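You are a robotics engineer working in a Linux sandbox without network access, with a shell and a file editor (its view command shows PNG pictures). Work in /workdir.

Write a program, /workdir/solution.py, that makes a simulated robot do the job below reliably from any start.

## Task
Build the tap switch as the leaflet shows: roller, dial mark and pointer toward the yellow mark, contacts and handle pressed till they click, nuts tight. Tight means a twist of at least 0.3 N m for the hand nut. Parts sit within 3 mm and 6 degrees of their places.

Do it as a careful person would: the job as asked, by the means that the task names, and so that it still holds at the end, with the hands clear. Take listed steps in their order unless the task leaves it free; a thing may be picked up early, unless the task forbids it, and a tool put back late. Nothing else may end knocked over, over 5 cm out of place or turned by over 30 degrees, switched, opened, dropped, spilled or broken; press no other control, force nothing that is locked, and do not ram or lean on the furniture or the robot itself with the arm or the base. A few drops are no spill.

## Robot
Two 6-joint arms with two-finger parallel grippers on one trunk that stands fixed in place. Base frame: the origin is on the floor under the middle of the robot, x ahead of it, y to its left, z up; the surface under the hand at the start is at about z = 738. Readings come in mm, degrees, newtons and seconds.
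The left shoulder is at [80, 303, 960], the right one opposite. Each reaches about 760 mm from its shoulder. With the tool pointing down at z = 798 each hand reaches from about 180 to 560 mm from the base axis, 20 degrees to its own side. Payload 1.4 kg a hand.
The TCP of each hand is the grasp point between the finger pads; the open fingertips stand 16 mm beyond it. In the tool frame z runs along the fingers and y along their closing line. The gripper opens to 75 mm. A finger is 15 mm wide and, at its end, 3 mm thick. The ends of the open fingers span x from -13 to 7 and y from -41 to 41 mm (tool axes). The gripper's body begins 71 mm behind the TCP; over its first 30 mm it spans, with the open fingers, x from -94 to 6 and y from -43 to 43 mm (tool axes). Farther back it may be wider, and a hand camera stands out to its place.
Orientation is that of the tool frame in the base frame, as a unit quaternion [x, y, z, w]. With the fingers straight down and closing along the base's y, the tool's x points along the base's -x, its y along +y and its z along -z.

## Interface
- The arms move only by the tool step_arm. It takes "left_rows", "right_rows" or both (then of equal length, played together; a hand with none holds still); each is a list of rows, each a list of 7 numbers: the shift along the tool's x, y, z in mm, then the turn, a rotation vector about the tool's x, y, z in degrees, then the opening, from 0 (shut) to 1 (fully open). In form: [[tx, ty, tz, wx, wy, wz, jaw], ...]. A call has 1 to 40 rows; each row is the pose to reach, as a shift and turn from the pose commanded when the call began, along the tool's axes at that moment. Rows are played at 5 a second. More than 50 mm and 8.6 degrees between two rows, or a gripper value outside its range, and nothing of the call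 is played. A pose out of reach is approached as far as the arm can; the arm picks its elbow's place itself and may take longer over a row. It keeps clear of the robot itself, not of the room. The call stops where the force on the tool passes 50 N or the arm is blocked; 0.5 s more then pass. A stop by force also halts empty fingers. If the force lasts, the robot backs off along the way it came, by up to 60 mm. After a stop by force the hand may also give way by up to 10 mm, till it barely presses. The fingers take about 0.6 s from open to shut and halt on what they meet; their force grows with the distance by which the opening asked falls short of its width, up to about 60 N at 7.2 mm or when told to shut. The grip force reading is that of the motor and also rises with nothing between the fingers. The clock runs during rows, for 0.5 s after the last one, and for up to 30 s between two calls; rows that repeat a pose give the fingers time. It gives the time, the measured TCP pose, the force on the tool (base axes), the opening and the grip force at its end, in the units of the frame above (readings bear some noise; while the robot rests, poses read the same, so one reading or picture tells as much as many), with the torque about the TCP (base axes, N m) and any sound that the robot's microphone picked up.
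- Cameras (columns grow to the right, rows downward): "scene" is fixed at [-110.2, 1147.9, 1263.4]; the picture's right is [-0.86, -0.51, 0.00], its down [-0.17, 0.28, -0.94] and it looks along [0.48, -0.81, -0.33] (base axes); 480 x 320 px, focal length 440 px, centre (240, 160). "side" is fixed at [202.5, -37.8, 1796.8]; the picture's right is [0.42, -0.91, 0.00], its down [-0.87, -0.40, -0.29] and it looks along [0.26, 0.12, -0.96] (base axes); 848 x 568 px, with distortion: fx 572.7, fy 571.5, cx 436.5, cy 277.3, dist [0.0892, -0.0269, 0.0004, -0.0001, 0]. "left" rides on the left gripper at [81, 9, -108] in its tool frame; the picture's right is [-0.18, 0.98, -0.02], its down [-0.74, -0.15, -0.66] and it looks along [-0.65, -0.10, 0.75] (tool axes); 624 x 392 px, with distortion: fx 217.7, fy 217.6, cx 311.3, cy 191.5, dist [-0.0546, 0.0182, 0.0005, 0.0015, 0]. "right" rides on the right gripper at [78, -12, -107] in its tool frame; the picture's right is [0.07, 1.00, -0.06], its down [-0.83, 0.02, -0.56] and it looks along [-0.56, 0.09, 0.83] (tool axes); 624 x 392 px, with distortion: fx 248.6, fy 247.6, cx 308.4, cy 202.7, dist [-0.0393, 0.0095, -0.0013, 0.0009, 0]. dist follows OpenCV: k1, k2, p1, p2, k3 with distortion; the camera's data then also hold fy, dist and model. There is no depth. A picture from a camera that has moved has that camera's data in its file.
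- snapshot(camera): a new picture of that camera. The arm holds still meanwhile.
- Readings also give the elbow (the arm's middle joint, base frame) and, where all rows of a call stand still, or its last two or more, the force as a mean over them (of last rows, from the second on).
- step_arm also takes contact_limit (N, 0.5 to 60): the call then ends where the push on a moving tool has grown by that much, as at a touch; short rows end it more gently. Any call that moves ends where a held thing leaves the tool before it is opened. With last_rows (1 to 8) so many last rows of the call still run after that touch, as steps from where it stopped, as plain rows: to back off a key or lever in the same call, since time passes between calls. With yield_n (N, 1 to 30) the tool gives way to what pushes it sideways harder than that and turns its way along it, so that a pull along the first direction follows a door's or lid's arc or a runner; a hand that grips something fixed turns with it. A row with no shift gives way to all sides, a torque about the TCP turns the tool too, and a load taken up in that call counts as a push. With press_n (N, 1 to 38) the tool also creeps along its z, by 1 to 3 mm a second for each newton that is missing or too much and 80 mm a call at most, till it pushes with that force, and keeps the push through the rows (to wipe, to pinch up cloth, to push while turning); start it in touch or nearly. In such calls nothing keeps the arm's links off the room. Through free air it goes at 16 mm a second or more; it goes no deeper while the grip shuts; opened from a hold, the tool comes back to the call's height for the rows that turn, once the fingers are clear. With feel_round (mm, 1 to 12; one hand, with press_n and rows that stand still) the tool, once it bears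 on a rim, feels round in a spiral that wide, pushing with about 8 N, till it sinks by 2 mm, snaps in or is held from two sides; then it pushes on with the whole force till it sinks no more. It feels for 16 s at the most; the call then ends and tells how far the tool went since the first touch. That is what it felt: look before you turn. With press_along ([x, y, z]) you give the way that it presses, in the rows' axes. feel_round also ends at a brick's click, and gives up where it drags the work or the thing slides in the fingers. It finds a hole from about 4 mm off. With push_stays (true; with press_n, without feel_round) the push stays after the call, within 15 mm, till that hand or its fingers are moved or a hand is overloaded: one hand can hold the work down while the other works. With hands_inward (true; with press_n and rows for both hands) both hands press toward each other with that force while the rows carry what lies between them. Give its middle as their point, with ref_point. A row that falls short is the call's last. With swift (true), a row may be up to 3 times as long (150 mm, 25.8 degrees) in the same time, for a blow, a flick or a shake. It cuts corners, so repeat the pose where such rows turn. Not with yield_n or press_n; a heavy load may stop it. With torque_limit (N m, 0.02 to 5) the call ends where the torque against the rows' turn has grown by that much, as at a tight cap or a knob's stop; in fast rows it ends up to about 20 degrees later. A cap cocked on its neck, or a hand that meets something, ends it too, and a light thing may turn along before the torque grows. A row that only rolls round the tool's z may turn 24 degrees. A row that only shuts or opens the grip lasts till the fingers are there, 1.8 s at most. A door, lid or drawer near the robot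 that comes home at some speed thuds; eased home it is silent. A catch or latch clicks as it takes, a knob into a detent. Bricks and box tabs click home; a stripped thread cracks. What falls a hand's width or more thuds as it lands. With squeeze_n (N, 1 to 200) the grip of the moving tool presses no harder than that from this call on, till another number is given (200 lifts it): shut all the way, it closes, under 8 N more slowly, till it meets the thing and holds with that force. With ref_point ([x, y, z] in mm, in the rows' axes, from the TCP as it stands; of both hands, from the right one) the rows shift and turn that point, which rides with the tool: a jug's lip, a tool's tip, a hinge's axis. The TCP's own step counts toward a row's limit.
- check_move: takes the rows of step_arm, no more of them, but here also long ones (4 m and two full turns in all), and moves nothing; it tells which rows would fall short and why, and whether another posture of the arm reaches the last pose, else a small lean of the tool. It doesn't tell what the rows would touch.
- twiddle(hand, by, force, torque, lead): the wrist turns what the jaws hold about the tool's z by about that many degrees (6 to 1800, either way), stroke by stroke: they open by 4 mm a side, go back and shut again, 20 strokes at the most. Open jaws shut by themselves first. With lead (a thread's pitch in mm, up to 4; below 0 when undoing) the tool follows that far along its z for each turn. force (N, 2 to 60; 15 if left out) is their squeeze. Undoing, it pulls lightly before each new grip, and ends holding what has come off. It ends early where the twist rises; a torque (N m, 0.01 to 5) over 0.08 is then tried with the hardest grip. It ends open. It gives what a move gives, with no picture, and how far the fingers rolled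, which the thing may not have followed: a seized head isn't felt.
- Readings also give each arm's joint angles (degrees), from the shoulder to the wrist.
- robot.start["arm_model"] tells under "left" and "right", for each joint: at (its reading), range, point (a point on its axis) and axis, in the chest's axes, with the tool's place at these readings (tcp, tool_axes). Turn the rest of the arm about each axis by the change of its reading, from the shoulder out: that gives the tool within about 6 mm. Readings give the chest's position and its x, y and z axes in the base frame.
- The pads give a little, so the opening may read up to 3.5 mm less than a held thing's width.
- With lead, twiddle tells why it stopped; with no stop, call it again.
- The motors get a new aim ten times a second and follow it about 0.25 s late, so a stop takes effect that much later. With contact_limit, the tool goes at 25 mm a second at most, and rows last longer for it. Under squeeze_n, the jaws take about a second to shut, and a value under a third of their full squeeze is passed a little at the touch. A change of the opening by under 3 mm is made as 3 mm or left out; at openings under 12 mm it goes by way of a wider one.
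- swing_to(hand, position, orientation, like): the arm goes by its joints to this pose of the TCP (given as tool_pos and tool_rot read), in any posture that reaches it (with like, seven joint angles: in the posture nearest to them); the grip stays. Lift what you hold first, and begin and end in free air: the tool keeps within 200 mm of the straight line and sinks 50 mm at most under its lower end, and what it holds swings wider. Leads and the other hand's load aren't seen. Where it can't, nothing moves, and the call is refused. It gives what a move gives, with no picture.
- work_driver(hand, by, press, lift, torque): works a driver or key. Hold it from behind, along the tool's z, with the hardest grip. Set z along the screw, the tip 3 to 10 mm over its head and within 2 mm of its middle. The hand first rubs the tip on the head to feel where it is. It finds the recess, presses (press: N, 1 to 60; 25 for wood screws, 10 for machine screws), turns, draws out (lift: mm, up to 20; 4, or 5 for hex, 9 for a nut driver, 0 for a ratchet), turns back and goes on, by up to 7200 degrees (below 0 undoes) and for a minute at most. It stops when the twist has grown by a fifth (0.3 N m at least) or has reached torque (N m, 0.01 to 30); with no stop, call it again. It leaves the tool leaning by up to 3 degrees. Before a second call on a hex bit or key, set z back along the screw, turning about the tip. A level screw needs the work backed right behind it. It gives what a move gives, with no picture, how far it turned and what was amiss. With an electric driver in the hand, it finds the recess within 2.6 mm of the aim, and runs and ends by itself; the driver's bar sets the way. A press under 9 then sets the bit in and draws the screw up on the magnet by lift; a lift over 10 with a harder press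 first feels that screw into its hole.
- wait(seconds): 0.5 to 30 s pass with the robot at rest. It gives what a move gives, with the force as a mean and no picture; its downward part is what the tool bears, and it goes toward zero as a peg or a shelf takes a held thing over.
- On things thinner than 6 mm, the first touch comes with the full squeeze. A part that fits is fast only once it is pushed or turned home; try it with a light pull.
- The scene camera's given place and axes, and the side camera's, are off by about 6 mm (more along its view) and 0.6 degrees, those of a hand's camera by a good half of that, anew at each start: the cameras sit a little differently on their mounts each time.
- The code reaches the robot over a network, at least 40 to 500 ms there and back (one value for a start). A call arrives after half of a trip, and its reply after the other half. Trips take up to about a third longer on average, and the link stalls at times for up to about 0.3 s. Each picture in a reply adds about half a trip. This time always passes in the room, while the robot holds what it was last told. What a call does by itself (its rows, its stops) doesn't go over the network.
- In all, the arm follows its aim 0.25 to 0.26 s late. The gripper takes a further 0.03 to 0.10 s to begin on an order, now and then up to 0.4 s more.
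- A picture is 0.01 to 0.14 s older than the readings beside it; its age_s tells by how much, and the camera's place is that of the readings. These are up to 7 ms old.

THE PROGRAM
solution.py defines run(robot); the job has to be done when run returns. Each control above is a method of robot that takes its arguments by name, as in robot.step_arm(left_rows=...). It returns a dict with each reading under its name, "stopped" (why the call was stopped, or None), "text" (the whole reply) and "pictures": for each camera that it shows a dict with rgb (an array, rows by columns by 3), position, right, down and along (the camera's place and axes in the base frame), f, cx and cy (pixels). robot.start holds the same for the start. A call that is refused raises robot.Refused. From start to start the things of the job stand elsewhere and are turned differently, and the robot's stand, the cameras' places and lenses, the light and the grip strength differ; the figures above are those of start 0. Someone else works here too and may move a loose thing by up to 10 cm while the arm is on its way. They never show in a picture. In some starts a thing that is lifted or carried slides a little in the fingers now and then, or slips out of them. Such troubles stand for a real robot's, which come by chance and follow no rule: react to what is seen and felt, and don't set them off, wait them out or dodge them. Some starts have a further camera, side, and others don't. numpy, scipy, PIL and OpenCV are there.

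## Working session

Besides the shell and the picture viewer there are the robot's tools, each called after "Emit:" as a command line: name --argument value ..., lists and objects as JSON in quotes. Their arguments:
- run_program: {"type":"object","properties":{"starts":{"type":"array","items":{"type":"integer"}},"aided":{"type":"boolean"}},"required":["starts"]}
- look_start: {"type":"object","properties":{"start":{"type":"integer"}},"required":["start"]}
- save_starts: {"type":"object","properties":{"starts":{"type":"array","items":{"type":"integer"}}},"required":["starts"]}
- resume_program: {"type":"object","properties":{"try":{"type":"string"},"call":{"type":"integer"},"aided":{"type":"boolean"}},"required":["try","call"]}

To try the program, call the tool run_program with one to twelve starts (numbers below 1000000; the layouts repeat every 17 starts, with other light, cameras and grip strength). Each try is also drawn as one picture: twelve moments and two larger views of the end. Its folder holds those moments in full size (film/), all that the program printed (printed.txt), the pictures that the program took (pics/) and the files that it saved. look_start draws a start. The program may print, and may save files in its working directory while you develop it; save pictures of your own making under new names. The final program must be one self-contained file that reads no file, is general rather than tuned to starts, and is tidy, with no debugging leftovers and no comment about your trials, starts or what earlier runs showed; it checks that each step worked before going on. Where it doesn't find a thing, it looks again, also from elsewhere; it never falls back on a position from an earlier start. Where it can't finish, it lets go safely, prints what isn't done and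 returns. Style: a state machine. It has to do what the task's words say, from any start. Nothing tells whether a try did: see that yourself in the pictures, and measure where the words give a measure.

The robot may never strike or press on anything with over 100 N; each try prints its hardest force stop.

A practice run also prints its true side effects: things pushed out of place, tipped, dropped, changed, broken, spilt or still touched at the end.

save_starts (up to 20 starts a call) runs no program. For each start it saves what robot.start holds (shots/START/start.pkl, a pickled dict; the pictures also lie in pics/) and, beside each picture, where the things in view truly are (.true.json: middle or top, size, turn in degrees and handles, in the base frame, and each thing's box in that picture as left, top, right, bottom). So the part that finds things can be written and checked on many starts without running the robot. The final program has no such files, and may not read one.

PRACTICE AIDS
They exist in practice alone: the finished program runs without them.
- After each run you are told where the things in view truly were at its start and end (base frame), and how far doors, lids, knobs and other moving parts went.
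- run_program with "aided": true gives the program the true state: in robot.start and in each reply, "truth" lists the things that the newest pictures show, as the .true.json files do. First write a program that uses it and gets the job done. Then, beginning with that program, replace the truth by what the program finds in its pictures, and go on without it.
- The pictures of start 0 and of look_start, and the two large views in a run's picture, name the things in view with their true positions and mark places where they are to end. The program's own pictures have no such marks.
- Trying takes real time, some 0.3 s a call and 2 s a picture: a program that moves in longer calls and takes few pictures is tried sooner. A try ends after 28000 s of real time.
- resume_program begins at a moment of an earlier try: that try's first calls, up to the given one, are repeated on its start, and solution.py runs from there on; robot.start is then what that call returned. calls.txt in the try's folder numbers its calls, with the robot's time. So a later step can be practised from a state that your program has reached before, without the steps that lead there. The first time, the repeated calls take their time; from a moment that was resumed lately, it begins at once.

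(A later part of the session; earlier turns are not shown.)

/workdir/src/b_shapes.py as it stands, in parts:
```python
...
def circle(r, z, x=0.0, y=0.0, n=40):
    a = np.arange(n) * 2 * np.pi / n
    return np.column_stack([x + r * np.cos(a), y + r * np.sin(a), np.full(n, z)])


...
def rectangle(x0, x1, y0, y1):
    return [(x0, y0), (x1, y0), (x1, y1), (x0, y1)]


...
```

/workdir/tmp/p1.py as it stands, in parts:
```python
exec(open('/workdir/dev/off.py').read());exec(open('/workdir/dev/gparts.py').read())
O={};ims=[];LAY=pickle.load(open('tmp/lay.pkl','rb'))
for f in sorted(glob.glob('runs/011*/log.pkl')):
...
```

```bash
cd /workdir && cat dev/gparts.py dev/off.py dev/exp7.py tmp/c1.py
```

```text
GP={}
GP['base']={'hx': 90, 'hy': 62.5, 'th': 7.5, 'px': 95.0, 'py': 67.5, 'pz': 27.0, 'ring': 36, 'pad': 8.2, 'padz': 0.3, 'pin': 2.5, 'pint': 1.7, 'pinh': 13.1, 'term': 55.8, 'tr': 1.4, 'tz': 0.67, 'piv': 3.5, 'pivt': 2.9, 'pivh': 19.8, 'stud': 74.0, 'sr': 4.0, 'st': 3.6, 'sh': 64.5, 'sx': 80.0, 'sy': 53, 'scr': 4.05, 'scz': 1.35, 't0': 41.6, 't1': 60.4, 'tw': 12.6}
exec(open('/workdir/dev/gbase.py').read().split('\n',1)[1])
def gg(G,s): return type('g',(),{k:v*s for k,v in G.items()})
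GP['rotor']=dict(hub=7.5,z1=26,z2=32,aw=8,ab=8,af=29,ro=13,ry=21.5,rz=23,r0=0.3,sh=6,z3=56,sq=4.3,top=67,scr=3.3)
def make_rotor(G,s):
    g=gg(G,s)
    return Shape([turned([(g.hub,0),(g.hub,g.z1)],WARM),prism(rectangle(-g.aw,g.aw,-g.af,g.ab),g.z1,g.z2,WARM),turned([(g.ro,g.r0),(g.ro,g.rz)],WARM,0,-g.ry),turned([(g.sh,g.z2),(g.sh,g.z3)],WARM),prism(rectangle(-g.sq,g.sq,-g.sq,g.sq),g.z3,g.top,ANY)])
GP['pointer handle']=dict(tw=8,tl=30,mw=11,ml=11,nw=2.5,nl=30,nb=10.5,h=24,th=24,nh=24,t0=3,t1=27,w=6.5)
def make_handle(G,s):
    g=gg(G,s)
    return Shape([prism(rectangle(-g.tw,g.tw,g.ml,g.tl),0,g.th,DARK),prism(rectangle(-g.mw,g.mw,-g.ml,g.ml),0,g.h,DARK),prism([(-g.nb,-g.ml),(g.nb,-g.ml),(g.nw,-g.nl),(-g.nw,-g.nl)],0,g.nh,DARK)],[(flat([(0,-g.t1),(g.w,-g.t0),(-g.w,-g.t0)],g.h+.2),LIGHT,1)])
GP['hand nut']=dict(r=13.6,rt=12.5,z0=1,z1=16.5,h=18,ring=5.8,bore=3.8)
def make_nut(G,s):
    g=gg(G,s);return Shape([turned([(g.r,g.z0),(g.r,g.z1),(g.rt,g.h)],DARK)],[(circle(g.ring,g.h+.1),LIGHT,1),(circle(g.bore,g.h+.1),DARK,1)])
GP['spacer']=dict(r=11,rt=10.7,h=43.5,bore=4.6,bz=43)
def make_spacer(G,s):
    g=gg(G,s);return Shape([turned([(g.r,.5),(g.r,43*s)],ANY)],[(circle(g.rt,g.h),LIGHT,1),(circle(g.bore,g.bz+.1),DARK,1)])
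GP['fixed contact']=dict(r=7,rt=5,z1=22,h=24,rb=6.3,z0=.7,bore=2.8)
def make_contact(G,s):
    g=gg(G,s);return Shape([turned([(g.rb,0),(g.r,g.z0),(g.r,g.z1),(g.rt,g.h)],GOLD)],[(circle(g.bore,.1),DARK,-1)])
GP['dial plate']=dict(r=43,l=90,w=18,h=8,hx=74,hr=4.7,cr=6.7,t0=21,t1=39,tw=11)
def make_plate(G,s):
    g=gg(G,s);c=circle(g.r,g.h+.05,n=120);x=np.sqrt(g.r**2-g.w**2)
    half=np.vstack([flat([(x,-g.w),(g.l,-g.w),(g.l,g.w),(x,g.w)],g.h+.05),c[9:52]])
    return Shape([turned([(g.r,0),(g.r,g.h)]),prism(rectangle(-g.l,g.l,-g.w,g.w),0,g.h)],[(np.vstack([half,half*[-1,-1,1]]),LIGHT,1),(circle(g.cr,g.h),DARK,1),(circle(g.hr,g.h,g.hx),DARK,1),(circle(g.hr,g.h,-g.hx),DARK,1),(flat([(-g.tw,-g.t1),(g.tw,-g.t1),(0,-g.t0)],g.h),GOLD,1)])
MAKE={'rotor':make_rotor,'pointer handle':make_handle,'hand nut':make_nut,'spacer':make_spacer,'fixed contact':make_contact,'dial plate':make_plate}
import pickle,glob,sys,time,os,json
for f in sorted(glob.glob('/workdir/src/*.py')): exec(compile(open(f).read(),f,'exec'))
np.set_printoptions(precision=2,suppress=True,linewidth=200)
def shots(run):
    S,log=pickle.load(open(f'/workdir/runs/{run}/log.pkl','rb'));last=S;out=[]
    for n,k,r in log:
        if 'time_s' in r: last=r
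        if n=='snapshot': out.append((k['camera'],r['pictures'][k['camera']],last))
    return S,out
def tool(r,h): return pose(r[h+'_tool_pos'],Rotation.from_quat(r[h+'_tool_rot']).as_matrix())
def draw(view,items,box=None,size=(600,450),pad=12):
    """items: list of (shape,T cam)"""
    ol=[Outline(view,s,T,spacing=1.5) for s,T in items]
    px=np.vstack([o.pixels for o in ol])
    if box is None:
        lo=px.min(0)-pad if len(px) else np.zeros(2);hi=px.max(0)+pad if len(px) else view.size
    else: lo,hi=np.array(box[:2]),np.array(box[2:])
    c=(lo+hi)/2;k=min(np.array(size)/(hi-lo))
    M=np.array([[-k,0,size[0]/2+k*c[0]],[0,-k,size[1]/2+k*c[1]]])
    im=cv2.warpAffine(np.clip(view.rgb*(190 if view.rgb.max()<20 else 1),0,255).astype(np.uint8)[:,:,::-1].copy(),M,size,flags=cv2.INTER_CUBIC)
    for p in px@M[:,:2].T+M[:,2]: cv2.circle(im,tuple(np.round(p*8).astype(int).tolist()),6,(0,255,0),-1,cv2.LINE_AA,3)
    return im
def grid(ims,cols,f='/workdir/tmp/a.png'):
    ims=list(ims)
    while len(ims)%cols: ims.append(ims[0]*0)
    cv2.imwrite(f,np.vstack([np.hstack(ims[i:i+cols]) for i in range(0,len(ims),cols)]))
def label(im,t): cv2.putText(im,t,(3,14),0,.5,(0,0,255),1,cv2.LINE_AA);return im
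NOM={'tap switch base':[190,135,92],'dial plate':[180,86,8],'rotor':[26,42.5,67],'pointer handle':[22,60,24],'spacer':[22,22,44]}
def true_scale(tr):
    a=[(t['size'][i],NOM[t['name']][i]) for t in tr if t['name'] in NOM for i in range(3)];a=np.array(a);return a[:,0]@a[:,1]/(a[:,1]@a[:,1])
def refine_geometry(make,G,names,obs,iters=4,spread=[3,3,3,1,1,1],reach=2.0,sig=3.0):
    """obs: list of [view,T(cam),scale]; joint fit of geometry and per-view pose"""
    from scipy.spatial import cKDTree
    for it in range(iters):
        n=len(names);H=np.eye(n+5)/sig**2;g=np.zeros(n+5);cache={};sc=[]
        for o in obs:
            view,T,s=o
            if s not in cache: cache[s]=[make(G,s)]+[make({**G,k:G[k]+.1},s) for k in names]
            sh=cache[s]
            f=fit(sh[0],[(view,lambda d:T@nudged(np.eye(4),d),())],spread,reaches=(2.5,1.5));T=o[1]=T@nudged(np.eye(4),f.values);sc.append(f.score)
            ol=Outline(view,sh[0],T)
            if len(ol.points)<10: continue
            off,cl=ol.edges(reach);w=cl/(1+(off/(.55*reach))**2)**2
            cols=[];eye=inverse(T)[:3,3]
            for s2 in sh:
                P,Tn,to=s2.contours(eye,.3)
                d,i=cKDTree(np.c_[P,Tn*1.5,to*9]).query(np.c_[ol.points,ol.tangents*1.5,ol.tones*9])
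                cols.append(np.where(d<.3,((view.project(apply(T,P[i]))-ol.pixels)*ol.normals).sum(1),np.nan))
            Ag=np.nan_to_num((np.array(cols[1:])-cols[0]).T/.1);Ag=np.c_[Ag,np.eye(5)[ol.tones]]
            Ap=np.array([((view.project(apply(T@nudged(np.eye(4),d*.01),ol.points))-ol.pixels)*ol.normals).sum(1)/.01 for d in np.eye(6)]).T
            Hp=np.linalg.inv(Ap.T@(Ap*w[:,None])+np.diag(1/np.array(spread)**2.));B=Ag.T@(Ap*w[:,None])
            H+=Ag.T@(Ag*w[:,None])-B@Hp@B.T;g+=Ag.T@(w*off)-B@Hp@(Ap.T@(w*off))
        d=np.linalg.solve(H,g)
        for k,x in zip(names,d): G[k]+=x
        print(it,'score %.3f'%np.mean(sc),'swell',d[n:],'step',abs(d[:n]).max().round(2),flush=True)
    print({k:round(float(v),2) for k,v in G.items()})
def joints(r,h):
    q=np.array(r[h+'_joint angles']);s=1 if h=='left' else -1
    return np.array([-s*q[0],q[1],q[3],q[4],s*(q[5]-90),-s*q[6]])
def root(S,h): return shift(*(np.array(S['chest position'])+[60,300 if h=='left' else -300,0]))
def refine2(make,G,names,groups,reaches=(3,2,2,1.5),sig=3.0,swell_sig=.1):
    """groups: dict(sights=[(view,placed,key,screens)],spread,values)"""
    from scipy.spatial import cKDTree
    G0=dict(G);n=len(names);sw=np.zeros(5)
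    for reach in reaches:
        P0=np.diag(1/np.r_[[sig]*n,[swell_sig]*5]**2);H=P0.copy();g=-P0@np.r_[[G[k]-G0[k] for k in names],sw];cache={};sc=[];back=[]
        for gr in groups:
            x=gr['values'];m=len(x);Hp=np.diag(1/np.array(gr['spread'])**2.);gp=-Hp@x;B=np.zeros((n+5,m));s1=[]
            for view,placed,s,screens in gr['sights']:
                if s not in cache: cache[s]=[make(G,s)]+[make({**G,k:G[k]+.1},s) for k in names]
                sh=cache[s];T=placed(x);ol=Outline(view,sh[0],T,screens)
                if len(ol.points)<10: continue
                off,cl=ol.edges(reach);off=off-sw[ol.tones];w=cl/(1+(off/(.55*reach))**2)**2;s1.append(np.mean(cl*(abs(off)<1)))
                cols=[];eye=inverse(T)[:3,3]
                for s2 in sh:
                    P,Tn,to=s2.contours(eye,.3)
                    d,i=cKDTree(np.c_[P,Tn*1.5,to*9]).query(np.c_[ol.points,ol.tangents*1.5,ol.tones*9])
                    cols.append(np.where(d<.3,((view.project(apply(T,P[i]))-ol.pixels)*ol.normals).sum(1),np.nan))
                Ag=np.nan_to_num((np.array(cols[1:])-cols[0]).T/.1);Ag=np.c_[Ag,np.eye(5)[ol.tones]]
                Ap=np.array([((view.project(apply(placed(x+d*.01),ol.points))-ol.pixels)*ol.normals).sum(1)/.01 for d in np.eye(m)]).T
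                Hp+=Ap.T@(Ap*w[:,None]);B+=Ag.T@(Ap*w[:,None]);gp+=Ap.T@(w*off);H+=Ag.T@(Ag*w[:,None]);g+=Ag.T@(w*off)
            Hi=np.linalg.inv(Hp);H-=B@Hi@B.T;g-=B@Hi@gp;back.append((Hi,B,gp));sc+=s1;gr['score']=np.mean(s1) if s1 else 0
        d=np.linalg.solve(H,g);sw+=d[n:]
        for gr,(Hi,B,gp) in zip(groups,back): gr['values']=gr['values']+Hi@(gp-B.T@d)
        for k,x in zip(names,d): G[k]+=x
        print(reach,'score %.3f'%np.mean(sc),'swell',sw,'step',abs(d[:n]).max().round(2),flush=True)
    print({k:round(float(v),2) for k,v in G.items()})
    print('sd',{k:round(float(v),2) for k,v in zip(names,np.sqrt(np.diag(np.linalg.inv(H))))})

class Stub:
    Refused=Exception
    def __init__(s,S): s.start=S
    def snapshot(s,camera): return {'pictures':{camera:s.pic}}
def views10(run):
    S,log=pickle.load(open(f'/workdir/runs/{run}/log.pkl','rb'));rb=Stub(S);arms={h:Arm(rb,h) for h in HANDS};V=[];TR={}
    for tag,h,rb.pic,q,rd,w,tr in log:
        a=arms[h];a.joints,a.reading,a.width=q,rd,w;a.rounding=inverse(chain(a.mount,q)[-1])@rd;a.grip=lambda x:0
        for t in tr: TR[(t['name'],tuple(t['centre']))]=t
        if tag=='eye': a.find_eye(738)
        else: v=a.look(738);v.tag=tag;V.append(v)
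    return list(arms.values()),V,list(TR.values())
import pickle,time
np.set_printoptions(precision=1,suppress=True,linewidth=200)
exec(open('/workdir/dev/gparts.py').read())
def run(robot):
    arms=[Arm(robot,h) for h in HANDS];C=Calibration(arms);TR=robot.start['truth'];V=[];out=[]
    b=[t for t in TR if 'base' in t['name']][0];C.stands=[np.r_[b['centre'][:2],b['yaw']]];R=Relief(850,[])
    park=lambda a:shift(250,a.side*480,960)@rot('z',a.side*45)@DOWN
    for a in arms: a.swing(park(a))
    for a in arms:
        a.travel(shift(330,a.side*300,900)@rot('y',10)@DOWN,R);a.find_eye(738);a.jaw=75
        for x,y,z,t in((300,380,1000,0),(430,380,1000,15),(560,360,980,25),(530,110,980,25),(430,130,1000,15),(300,130,1000,0)):
            a.travel(shift(x,a.side*y,z)@rot('y',-t)@DOWN,R);V.append(a.look(738))
        a.travel(park(a),R)
    for rnd in range(2):
        C.sightings=[];sh=make_base(GP['base'],C.scale)
        for v in V:
            v.pose=v.arm.forward(v.joints,v.arm.errors)@v.rounding@v.arm.eye
            f=fit(v,sh,C.base,spread(20,20,20,4,4,4),(),*((36,(8,5,3,1.5)) if rnd==0 else (0,(4,2.5,1.5))))
            if f.score>.6 and f.share>.4: C.add(v,f)
        C.solve()
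    W=C.base@inverse(shift(*b['centre'][:2],b['foot_top_z'][0]+27.5*C.scale)@rot('z',b['yaw']))
    th=[(Shape([prism(rectangle(-t['size'][0]/2-5,t['size'][0]/2+5,-t['size'][1]/2-5,t['size'][1]/2+5),-t['size'][2]/2,t['size'][2]/2)]),W@shift(*t['centre'])@rot('z',t['yaw'])) for t in TR if t['name']!='leaflet']
    R=Relief(C.table,th)
    for a in arms:
        for t,(s,T) in zip(TR,th):
            if 'base' in t['name'] or T[1,3]*a.side<0 or any(o[0]==t['name'] for o in out): continue
            d=45 if 'plate' not in t['name'] else 80
            Ts=shift(*T[:3,3])@np.array([shift(z=t['size'][2]/2+d)@rot('z',y)@rot('y',-tt)@DOWN for y in range(0,360,15) for tt in(-15,0,20,40)])
            q,m=a.solve(Ts);ok=(m>8)&(R.gap(apply(Ts,a.cloud(75)),10)>10);Ts=Ts[ok];ch=[DOWN]
            for i in range(min(4,len(Ts))):
                j=np.argmax(np.min([length(difference(Ts,x)[:,3:]) for x in ch],0));ch.append(Ts[j]);a.travel(Ts[j],R);v=a.look(C.table);v.arm=None;v.rgb=v.rgb.astype(np.float16);out.append((t['name'],T,v))
        a.jaw=30
        for r,yaw,tilt in((300,0,0),(450,0,0),(450,90,0),(450,0,50),(450,0,56),(430,100,-36),(430,100,-44),(660,0,45)):
            az=np.arange(-60,30,4)*a.side;Ts=shift(60,300*a.side,C.table+4)@rot('z',az)@shift(r)@rot('z',yaw*a.side)@rot('y',-tilt)@DOWN@shift(*-PINCH)
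            P=apply(Ts,a.cloud(30));room=np.where((a.solve(Ts)[1]>1)&(abs(Ts[:,1,3])<450)&(Ts[:,0,3]<700),R.room(P[:,P[0,:,2]<C.table+60]).min(1),0);j=room.argmax()
            if room[j]<8: continue
            T=Ts[j];a.travel(shift(z=45)@T,R);a.line(T,40);a.follow([T]*4,force=(0,0,-5));P=a.pose
            print(a.hand,r,yaw,tilt,'az',az[j],'pinch h %.1f'%(point(P,PINCH)[2]-C.table),'tilt %.1f'%np.degrees(np.arccos(-P[2,2])),'tips',apply(P,[(5.6,0,14.5),(-7,0,14.3)])[:,2]-C.table,'cam %.1f'%((P@a.eye)[2,3]-C.table),'heel %.1f'%(point(P,(-94,0,-62))[2]-C.table))
            a.line(shift(z=45)@T)
        a.jaw=75;a.travel(park(a),R)
    pickle.dump((C.scale,C.table,[(n,T,v.__dict__) for n,T,v in out]),open('log.pkl','wb'))
exec(open('/workdir/dev/off.py').read());exec(open('/workdir/dev/gparts.py').read())
def calibrated(run,tags=('survey','cal'),verbose=True):
    arms,V,TR=views10(run);b=[t for t in TR if 'base' in t['name']][0]
    C=Calibration(arms);C.stands=[np.r_[b['centre'][:2],b['yaw']]];t0=time.time()
    for rnd in range(2):
        C.sightings=[];sh=make_base(GP['base'],C.scale);sc=[]
        for v in V:
            if v.tag not in tags: continue
            v.pose=v.arm.forward(v.joints,v.arm.errors)@v.rounding@v.arm.eye
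            f=fit(v,sh,C.base,spread(20,20,20,4,4,4),(),*((36,(8,5,3,1.5)) if rnd==0 else (0,(4,2.5,1.5))));sc.append(f.score)
            if f.score>.6 and f.share>.4: C.add(v,f)
        C.solve()
    for v in V: v.pose=v.arm.forward(v.joints,v.arm.errors)@v.rounding@v.arm.eye
    if verbose: print(run,len(sc),len(C.sightings),'scale %.3f %.3f'%(C.scale,true_scale(TR)),'table %.1f'%(C.table-b['foot_top_z'][0]),C.stands[0]-np.r_[b['centre'][:2],b['yaw']],'t %.1f'%(time.time()-t0))
    return arms,V,TR,C
if __name__=='__main__':
  for run in ['010_start18','010_start2','010_start8','010_start10','010_start15']:
    P=[]
    for tags in (('survey',),('survey','cal')):
        arms,V,TR,C=calibrated(run,tags)
        for a in arms: print('   ',a.errors)
```

```bash
cd /workdir && cat dev/gbase.py && cat mont.py && ls runs runs/010_start2 shots | head -120 && ls start0/pics
```

```text
G={'hx': 91.0, 'hy': 63.3, 'th': 7.5, 'px': 95.0, 'py': 67.5, 'pz': 21.0, 'ring': 36.45, 'pad': 8.3, 'padz': 0.3, 'pin': 2.6, 'pint': 1.7, 'pinh': 13.25, 'term': 56.45, 'tr': 1.4, 'tz': 0.67, 'piv': 3.5, 'pivt': 2.9, 'pivh': 20.0, 'stud': 75.0, 'sr': 4.0, 'st': 3.6, 'sh': 65.3, 'sx': 81.0, 'sy': 53.6, 'scr': 4.1, 'scz': 1.35, 't0': 42.1, 't1': 61.15, 'tw': 12.8}
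def make_base(G,s):
    g=type('g',(),{k:v*s for k,v in G.items()})
    so=[prism(rectangle(-g.hx,g.hx,-g.hy,g.hy),-g.th,0,WARM),prism(rectangle(-g.px,g.px,-g.py,g.py),-g.pz,-g.th)]
    so.append(turned([(g.piv,0),(g.piv,g.pivh-s),(g.pivt,g.pivh)],None))
    ma=[(flat([(-g.tw,-g.t1),(g.tw,-g.t1),(0,-g.t0)],.2),LIGHT,1),(circle(g.pivt,g.pivh),LIGHT,1)]
    for x in(-g.stud,g.stud): so.append(turned([(g.sr,0),(g.sr,g.sh-s),(g.st,g.sh)],ANY,x))
    for x,y,_ in circle(1,0,n=6):
        so.append(turned([(g.pin,0),(g.pin,g.pinh-s),(g.pint,g.pinh)],None,x*g.ring,y*g.ring))
        ma+=[(circle(g.pad,g.padz,x*g.ring,y*g.ring),LIGHT,1),(circle(g.tr,g.tz,x*g.term,y*g.term),LIGHT,1),(circle(g.pint,g.pinh,x*g.ring,y*g.ring),LIGHT,1)]
    for x in(-g.sx,g.sx):
        for y in(-g.sy,g.sy): ma.append((circle(g.scr,g.scz,x,y),LIGHT,1))
    return Shape(so,ma)
#!/usr/bin/env python3
"""mont.py out cols scale [crop=x0,y0,x1,y1] [rot] files..."""
import sys,cv2,numpy as np,os
a=sys.argv[1:];out=a[0];cols=int(a[1]);sc=float(a[2]);a=a[3:]
crop=None;rot=False
while a and (a[0].startswith('crop=') or a[0]=='rot'):
    if a[0]=='rot': rot=True
    else: crop=list(map(int,a[0][5:].split(',')))
    a=a[1:]
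ims=[]
for f in a:
    im=cv2.imread(f)
    if crop: im=im[crop[1]:crop[3],crop[0]:crop[2]]
    if rot: im=im[::-1,::-1].copy()
    im=cv2.resize(im,None,fx=sc,fy=sc,interpolation=cv2.INTER_CUBIC if sc>1 else cv2.INTER_AREA)
    if ims: im=cv2.resize(im,ims[0].shape[1::-1])
    cv2.putText(im,os.path.basename(f)[:-4],(3,14),0,.5,(0,0,255),1,cv2.LINE_AA);ims.append(im)
while len(ims)%cols: ims.append(ims[0]*0)
cv2.imwrite(out,np.vstack([np.hstack(ims[i:i+cols]) for i in range(0,len(ims),cols)]))
runs:
003_start1
004_start0
005_start0
006_start0
007_start0
007_start11
007_start14
007_start4
008_start0
008_start4
009_start0
010_start10
010_start15
010_start18
010_start2
010_start3
010_start8
011_start13
011_start2
011_start23
012_start2

runs/010_start2:
calls.txt
film
film.png
log.pkl
pics
printed.txt
solution.py

shots:
0
1
10
100
1000
1001
101
11
12
123456
13
14
15
16
17
18
19
2
20
20007
3
34
35
4
5
500000
5003
51
6
654321
7
77777
8
9
900001
999998
999999
000_left.json
000_left.png
000_right.json
000_right.png
000_scene.json
000_scene.png
000_side.json
000_side.png
```

View /workdir/tmp/a.png

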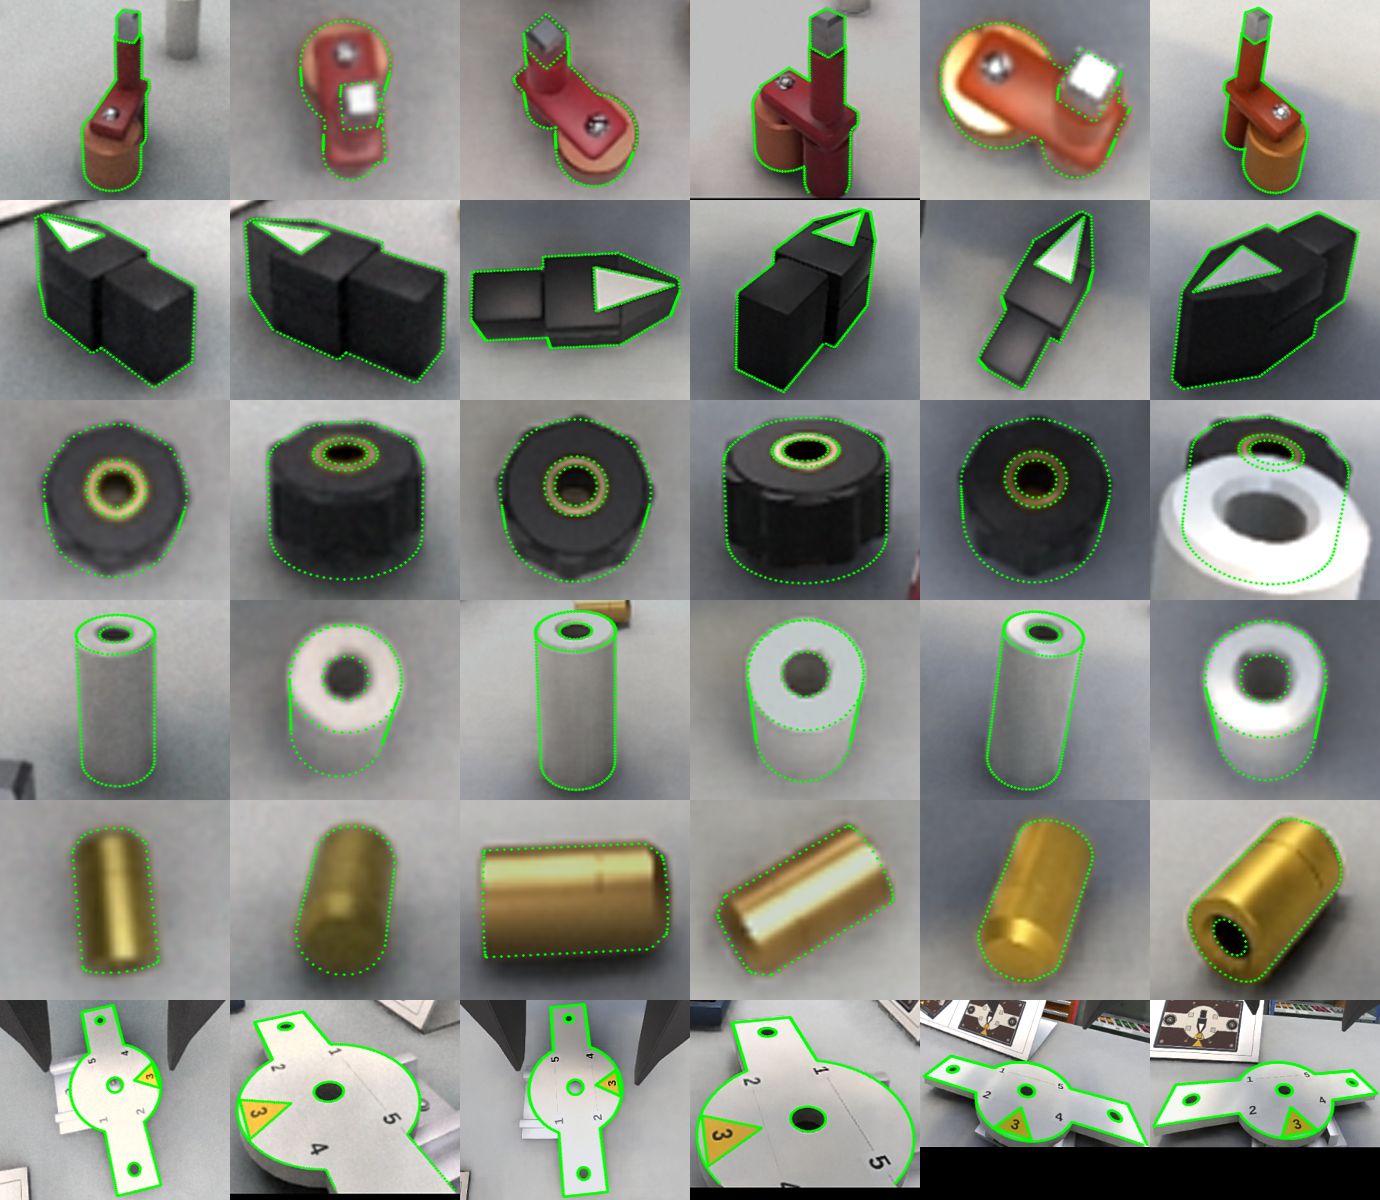

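View /workdir/start0/pics/000_side.png

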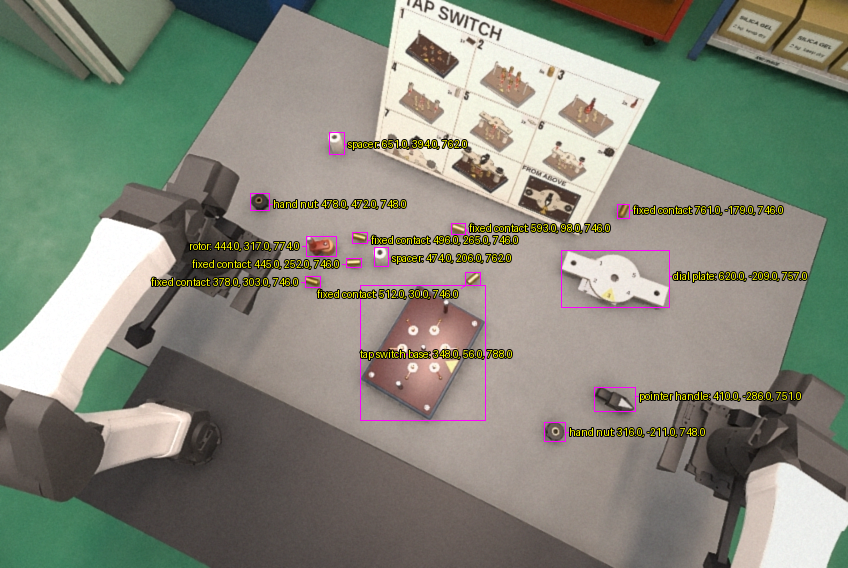

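```bash
cd /workdir && cat > tmp/lay.py <<'E'
import pickle,cv2,numpy as np
L=pickle.load(open('tmp/lay.pkl','rb'))
print(type(L),len(L))
ims=[]
for k in (L if isinstance(L,dict) else range(len(L))):
    tr=L[k]; s=.33
    im=np.full((int(700*s),int(1100*s),3),255,np.uint8)
    P=lambda x,y:(int((550-y)*s),int((830-x)*s))
    for sd in(1,-1):
        for r in(465,600,690): cv2.circle(im,P(60,300*sd),int(r*s),(220,220,220),1)
    for t in tr:
        c=t['centre'];a=np.radians(t['yaw']);u=np.array([np.cos(a),np.sin(a)]);v=np.array([-u[1],u[0]])
        pts=np.array([P(*(np.array(c[:2])+i*u*t['size'][0]/2+j*v*t['size'][1]/2)) for i,j in((1,1),(1,-1),(-1,-1),(-1,1))])
        col={'tap switch base':(80,80,140),'rotor':(0,0,255),'spacer':(255,128,0),'dial plate':(200,200,100),'fixed contact':(0,190,230),'hand nut':(0,0,0),'pointer handle':(0,130,0)}.get(t['name'],(230,200,230))
        cv2.fillPoly(im,[pts],col) if t['name']!='leaflet' else cv2.polylines(im,[pts],True,col)
    cv2.putText(im,str(k),(3,14),0,.5,(0,0,255),1);cv2.rectangle(im,(0,0),im.shape[1::-1],(0,0,0));ims.append(im)
ims=ims[:17]
while len(ims)%4: ims.append(ims[0]*0)
cv2.imwrite('tmp/b.png',np.vstack([np.hstack(ims[i:i+4]) for i in range(0,len(ims),4)]))
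E
python3 tmp/lay.py
```

```text
<class 'dict'> 17
```

View /workdir/tmp/b.png

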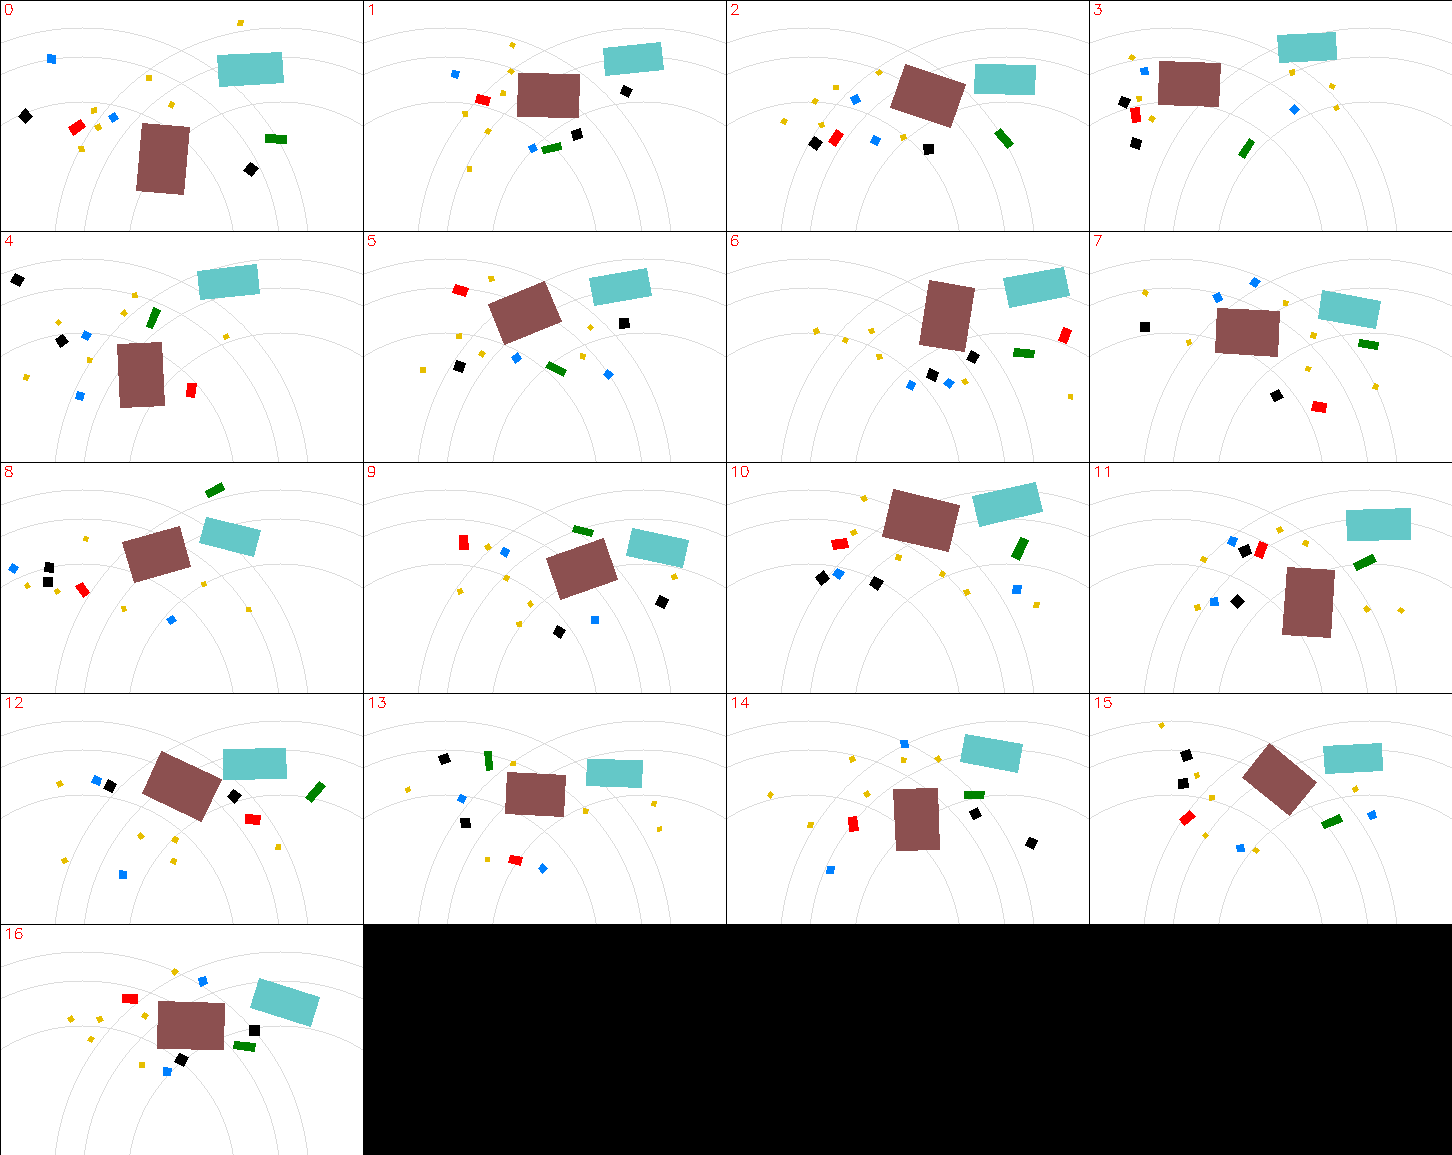

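```bash
cd /workdir && cat > tmp/v.py <<'E'
import json,glob,numpy as np,collections
def truth(s):
    T={}
    for f in glob.glob(f'shots/{s}/pics/*.true.json'):
        d=json.load(open(f));d=d if isinstance(d,list) else d.get('things',d)
        for t in d: T[(t['name'],tuple(t['centre']))]=t
    return list(T.values())
if __name__=='__main__':
  for s in (0,17,34,51,8,1,18,35):
    print(s,' '.join('%s(%d,%d,%d)'%(t['name'].split()[-1][:3],*t['centre'][:2],t['yaw']) for t in sorted(truth(s),key=lambda t:(t['name'],t['centre']))))
  c=collections.Counter()
  for d in glob.glob('shots/*'):
    for t in truth(d[6:]): c[t['name'],round(t.get('tilt',0)/10)*10]+=1
  print(c)
E
python3 tmp/v.py; ls runs/011_start2/pics | wc -l; python3 - <<'E'
import pickle,numpy as np,cv2
ims=[]
for r in (2,13,23):
    s,t,out=pickle.load(open(f'/workdir/runs/011_start{r}/log.pkl','rb'))
    for n,T,v in out:
        if 'plate' in n: ims.append(np.clip(v['rgb'].astype(np.float32)*190,0,255).astype(np.uint8)[::-1,::-1,::-1])
print(len(ims))
ims=ims[:6]
cv2.imwrite('/workdir/tmp/a.png',np.vstack([np.hstack(ims[i:i+2]) for i in range(0,6,2)]))
E
```

```text
0 pla(620,-209,-87) con(378,303,-84) con(445,252,118) con(496,265,99) con(512,30,-24) con(593,98,93) con(761,-179,177) nut(316,-211,-130) nut(478,472,45) han(410,-286,-3) rot(444,317,35) spa(474,206,33) spa(651,394,-96) bas(348,56,-5)
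17 pla(620,-209,-87) con(378,303,-84) con(445,252,118) con(496,265,99) con(512,30,-24) con(593,98,93) con(761,-179,177) nut(316,-211,-130) nut(478,472,45) han(410,-286,-3) rot(444,317,35) spa(474,206,33) spa(651,394,-96) bas(348,56,-5)
34 pla(620,-209,-87) con(378,303,-84) con(445,252,118) con(496,265,99) con(512,30,-24) con(593,98,93) con(761,-179,177) nut(316,-211,-130) nut(478,472,45) han(410,-286,-3) rot(444,317,35) spa(474,206,33) spa(651,394,-96) bas(348,56,-5)
51 pla(620,-209,-87) con(378,303,-84) con(445,252,118) con(496,265,99) con(512,30,-24) con(593,98,93) con(761,-179,177) nut(316,-211,-130) nut(478,472,45) han(410,-286,-3) rot(444,317,35) spa(474,206,33) spa(651,394,-96) bas(348,56,-5)
8 pla(604,-147,-104) con(383,-204,93) con(385,174,-174) con(439,376,-55) con(455,467,36) con(461,-69,106) con(596,290,75) nut(466,405,178) nut(511,401,-95) han(744,-101,-152) rot(443,299,127) spa(351,31,36) spa(508,510,-125) bas(551,75,-74)
1 pla(652,-269,-84) con(317,227,0) con(431,171,-30) con(484,240,3) con(547,125,-4) con(613,102,141) con(693,97,146) nut(422,-99,15) nut(553,-248,156) han(381,-22,-166) rot(528,187,167) spa(382,35,-157) spa(605,271,79) bas(540,-12,-91)
18 pla(652,-269,-84) con(317,227,0) con(431,171,-30) con(484,240,3) con(547,125,-4) con(613,102,141) con(693,97,146) nut(422,-99,15) nut(553,-248,156) han(381,-22,-166) rot(528,187,167) spa(382,35,-157) spa(605,271,79) bas(540,-12,-91)
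35 pla(652,-269,-84) con(317,227,0) con(431,171,-30) con(484,240,3) con(547,125,-4) con(613,102,141) con(693,97,146) nut(422,-99,15) nut(553,-248,156) han(381,-22,-166) rot(528,187,167) spa(382,35,-157) spa(605,271,79) bas(540,-12,-91)
Counter({('fixed contact', 90): 222, ('spacer', 0): 74, ('hand nut', 0): 74, ('tap switch base', 0): 37, ('rotor', 0): 37, ('dial plate', 0): 37, ('pointer handle', 0): 37})
84
12
```

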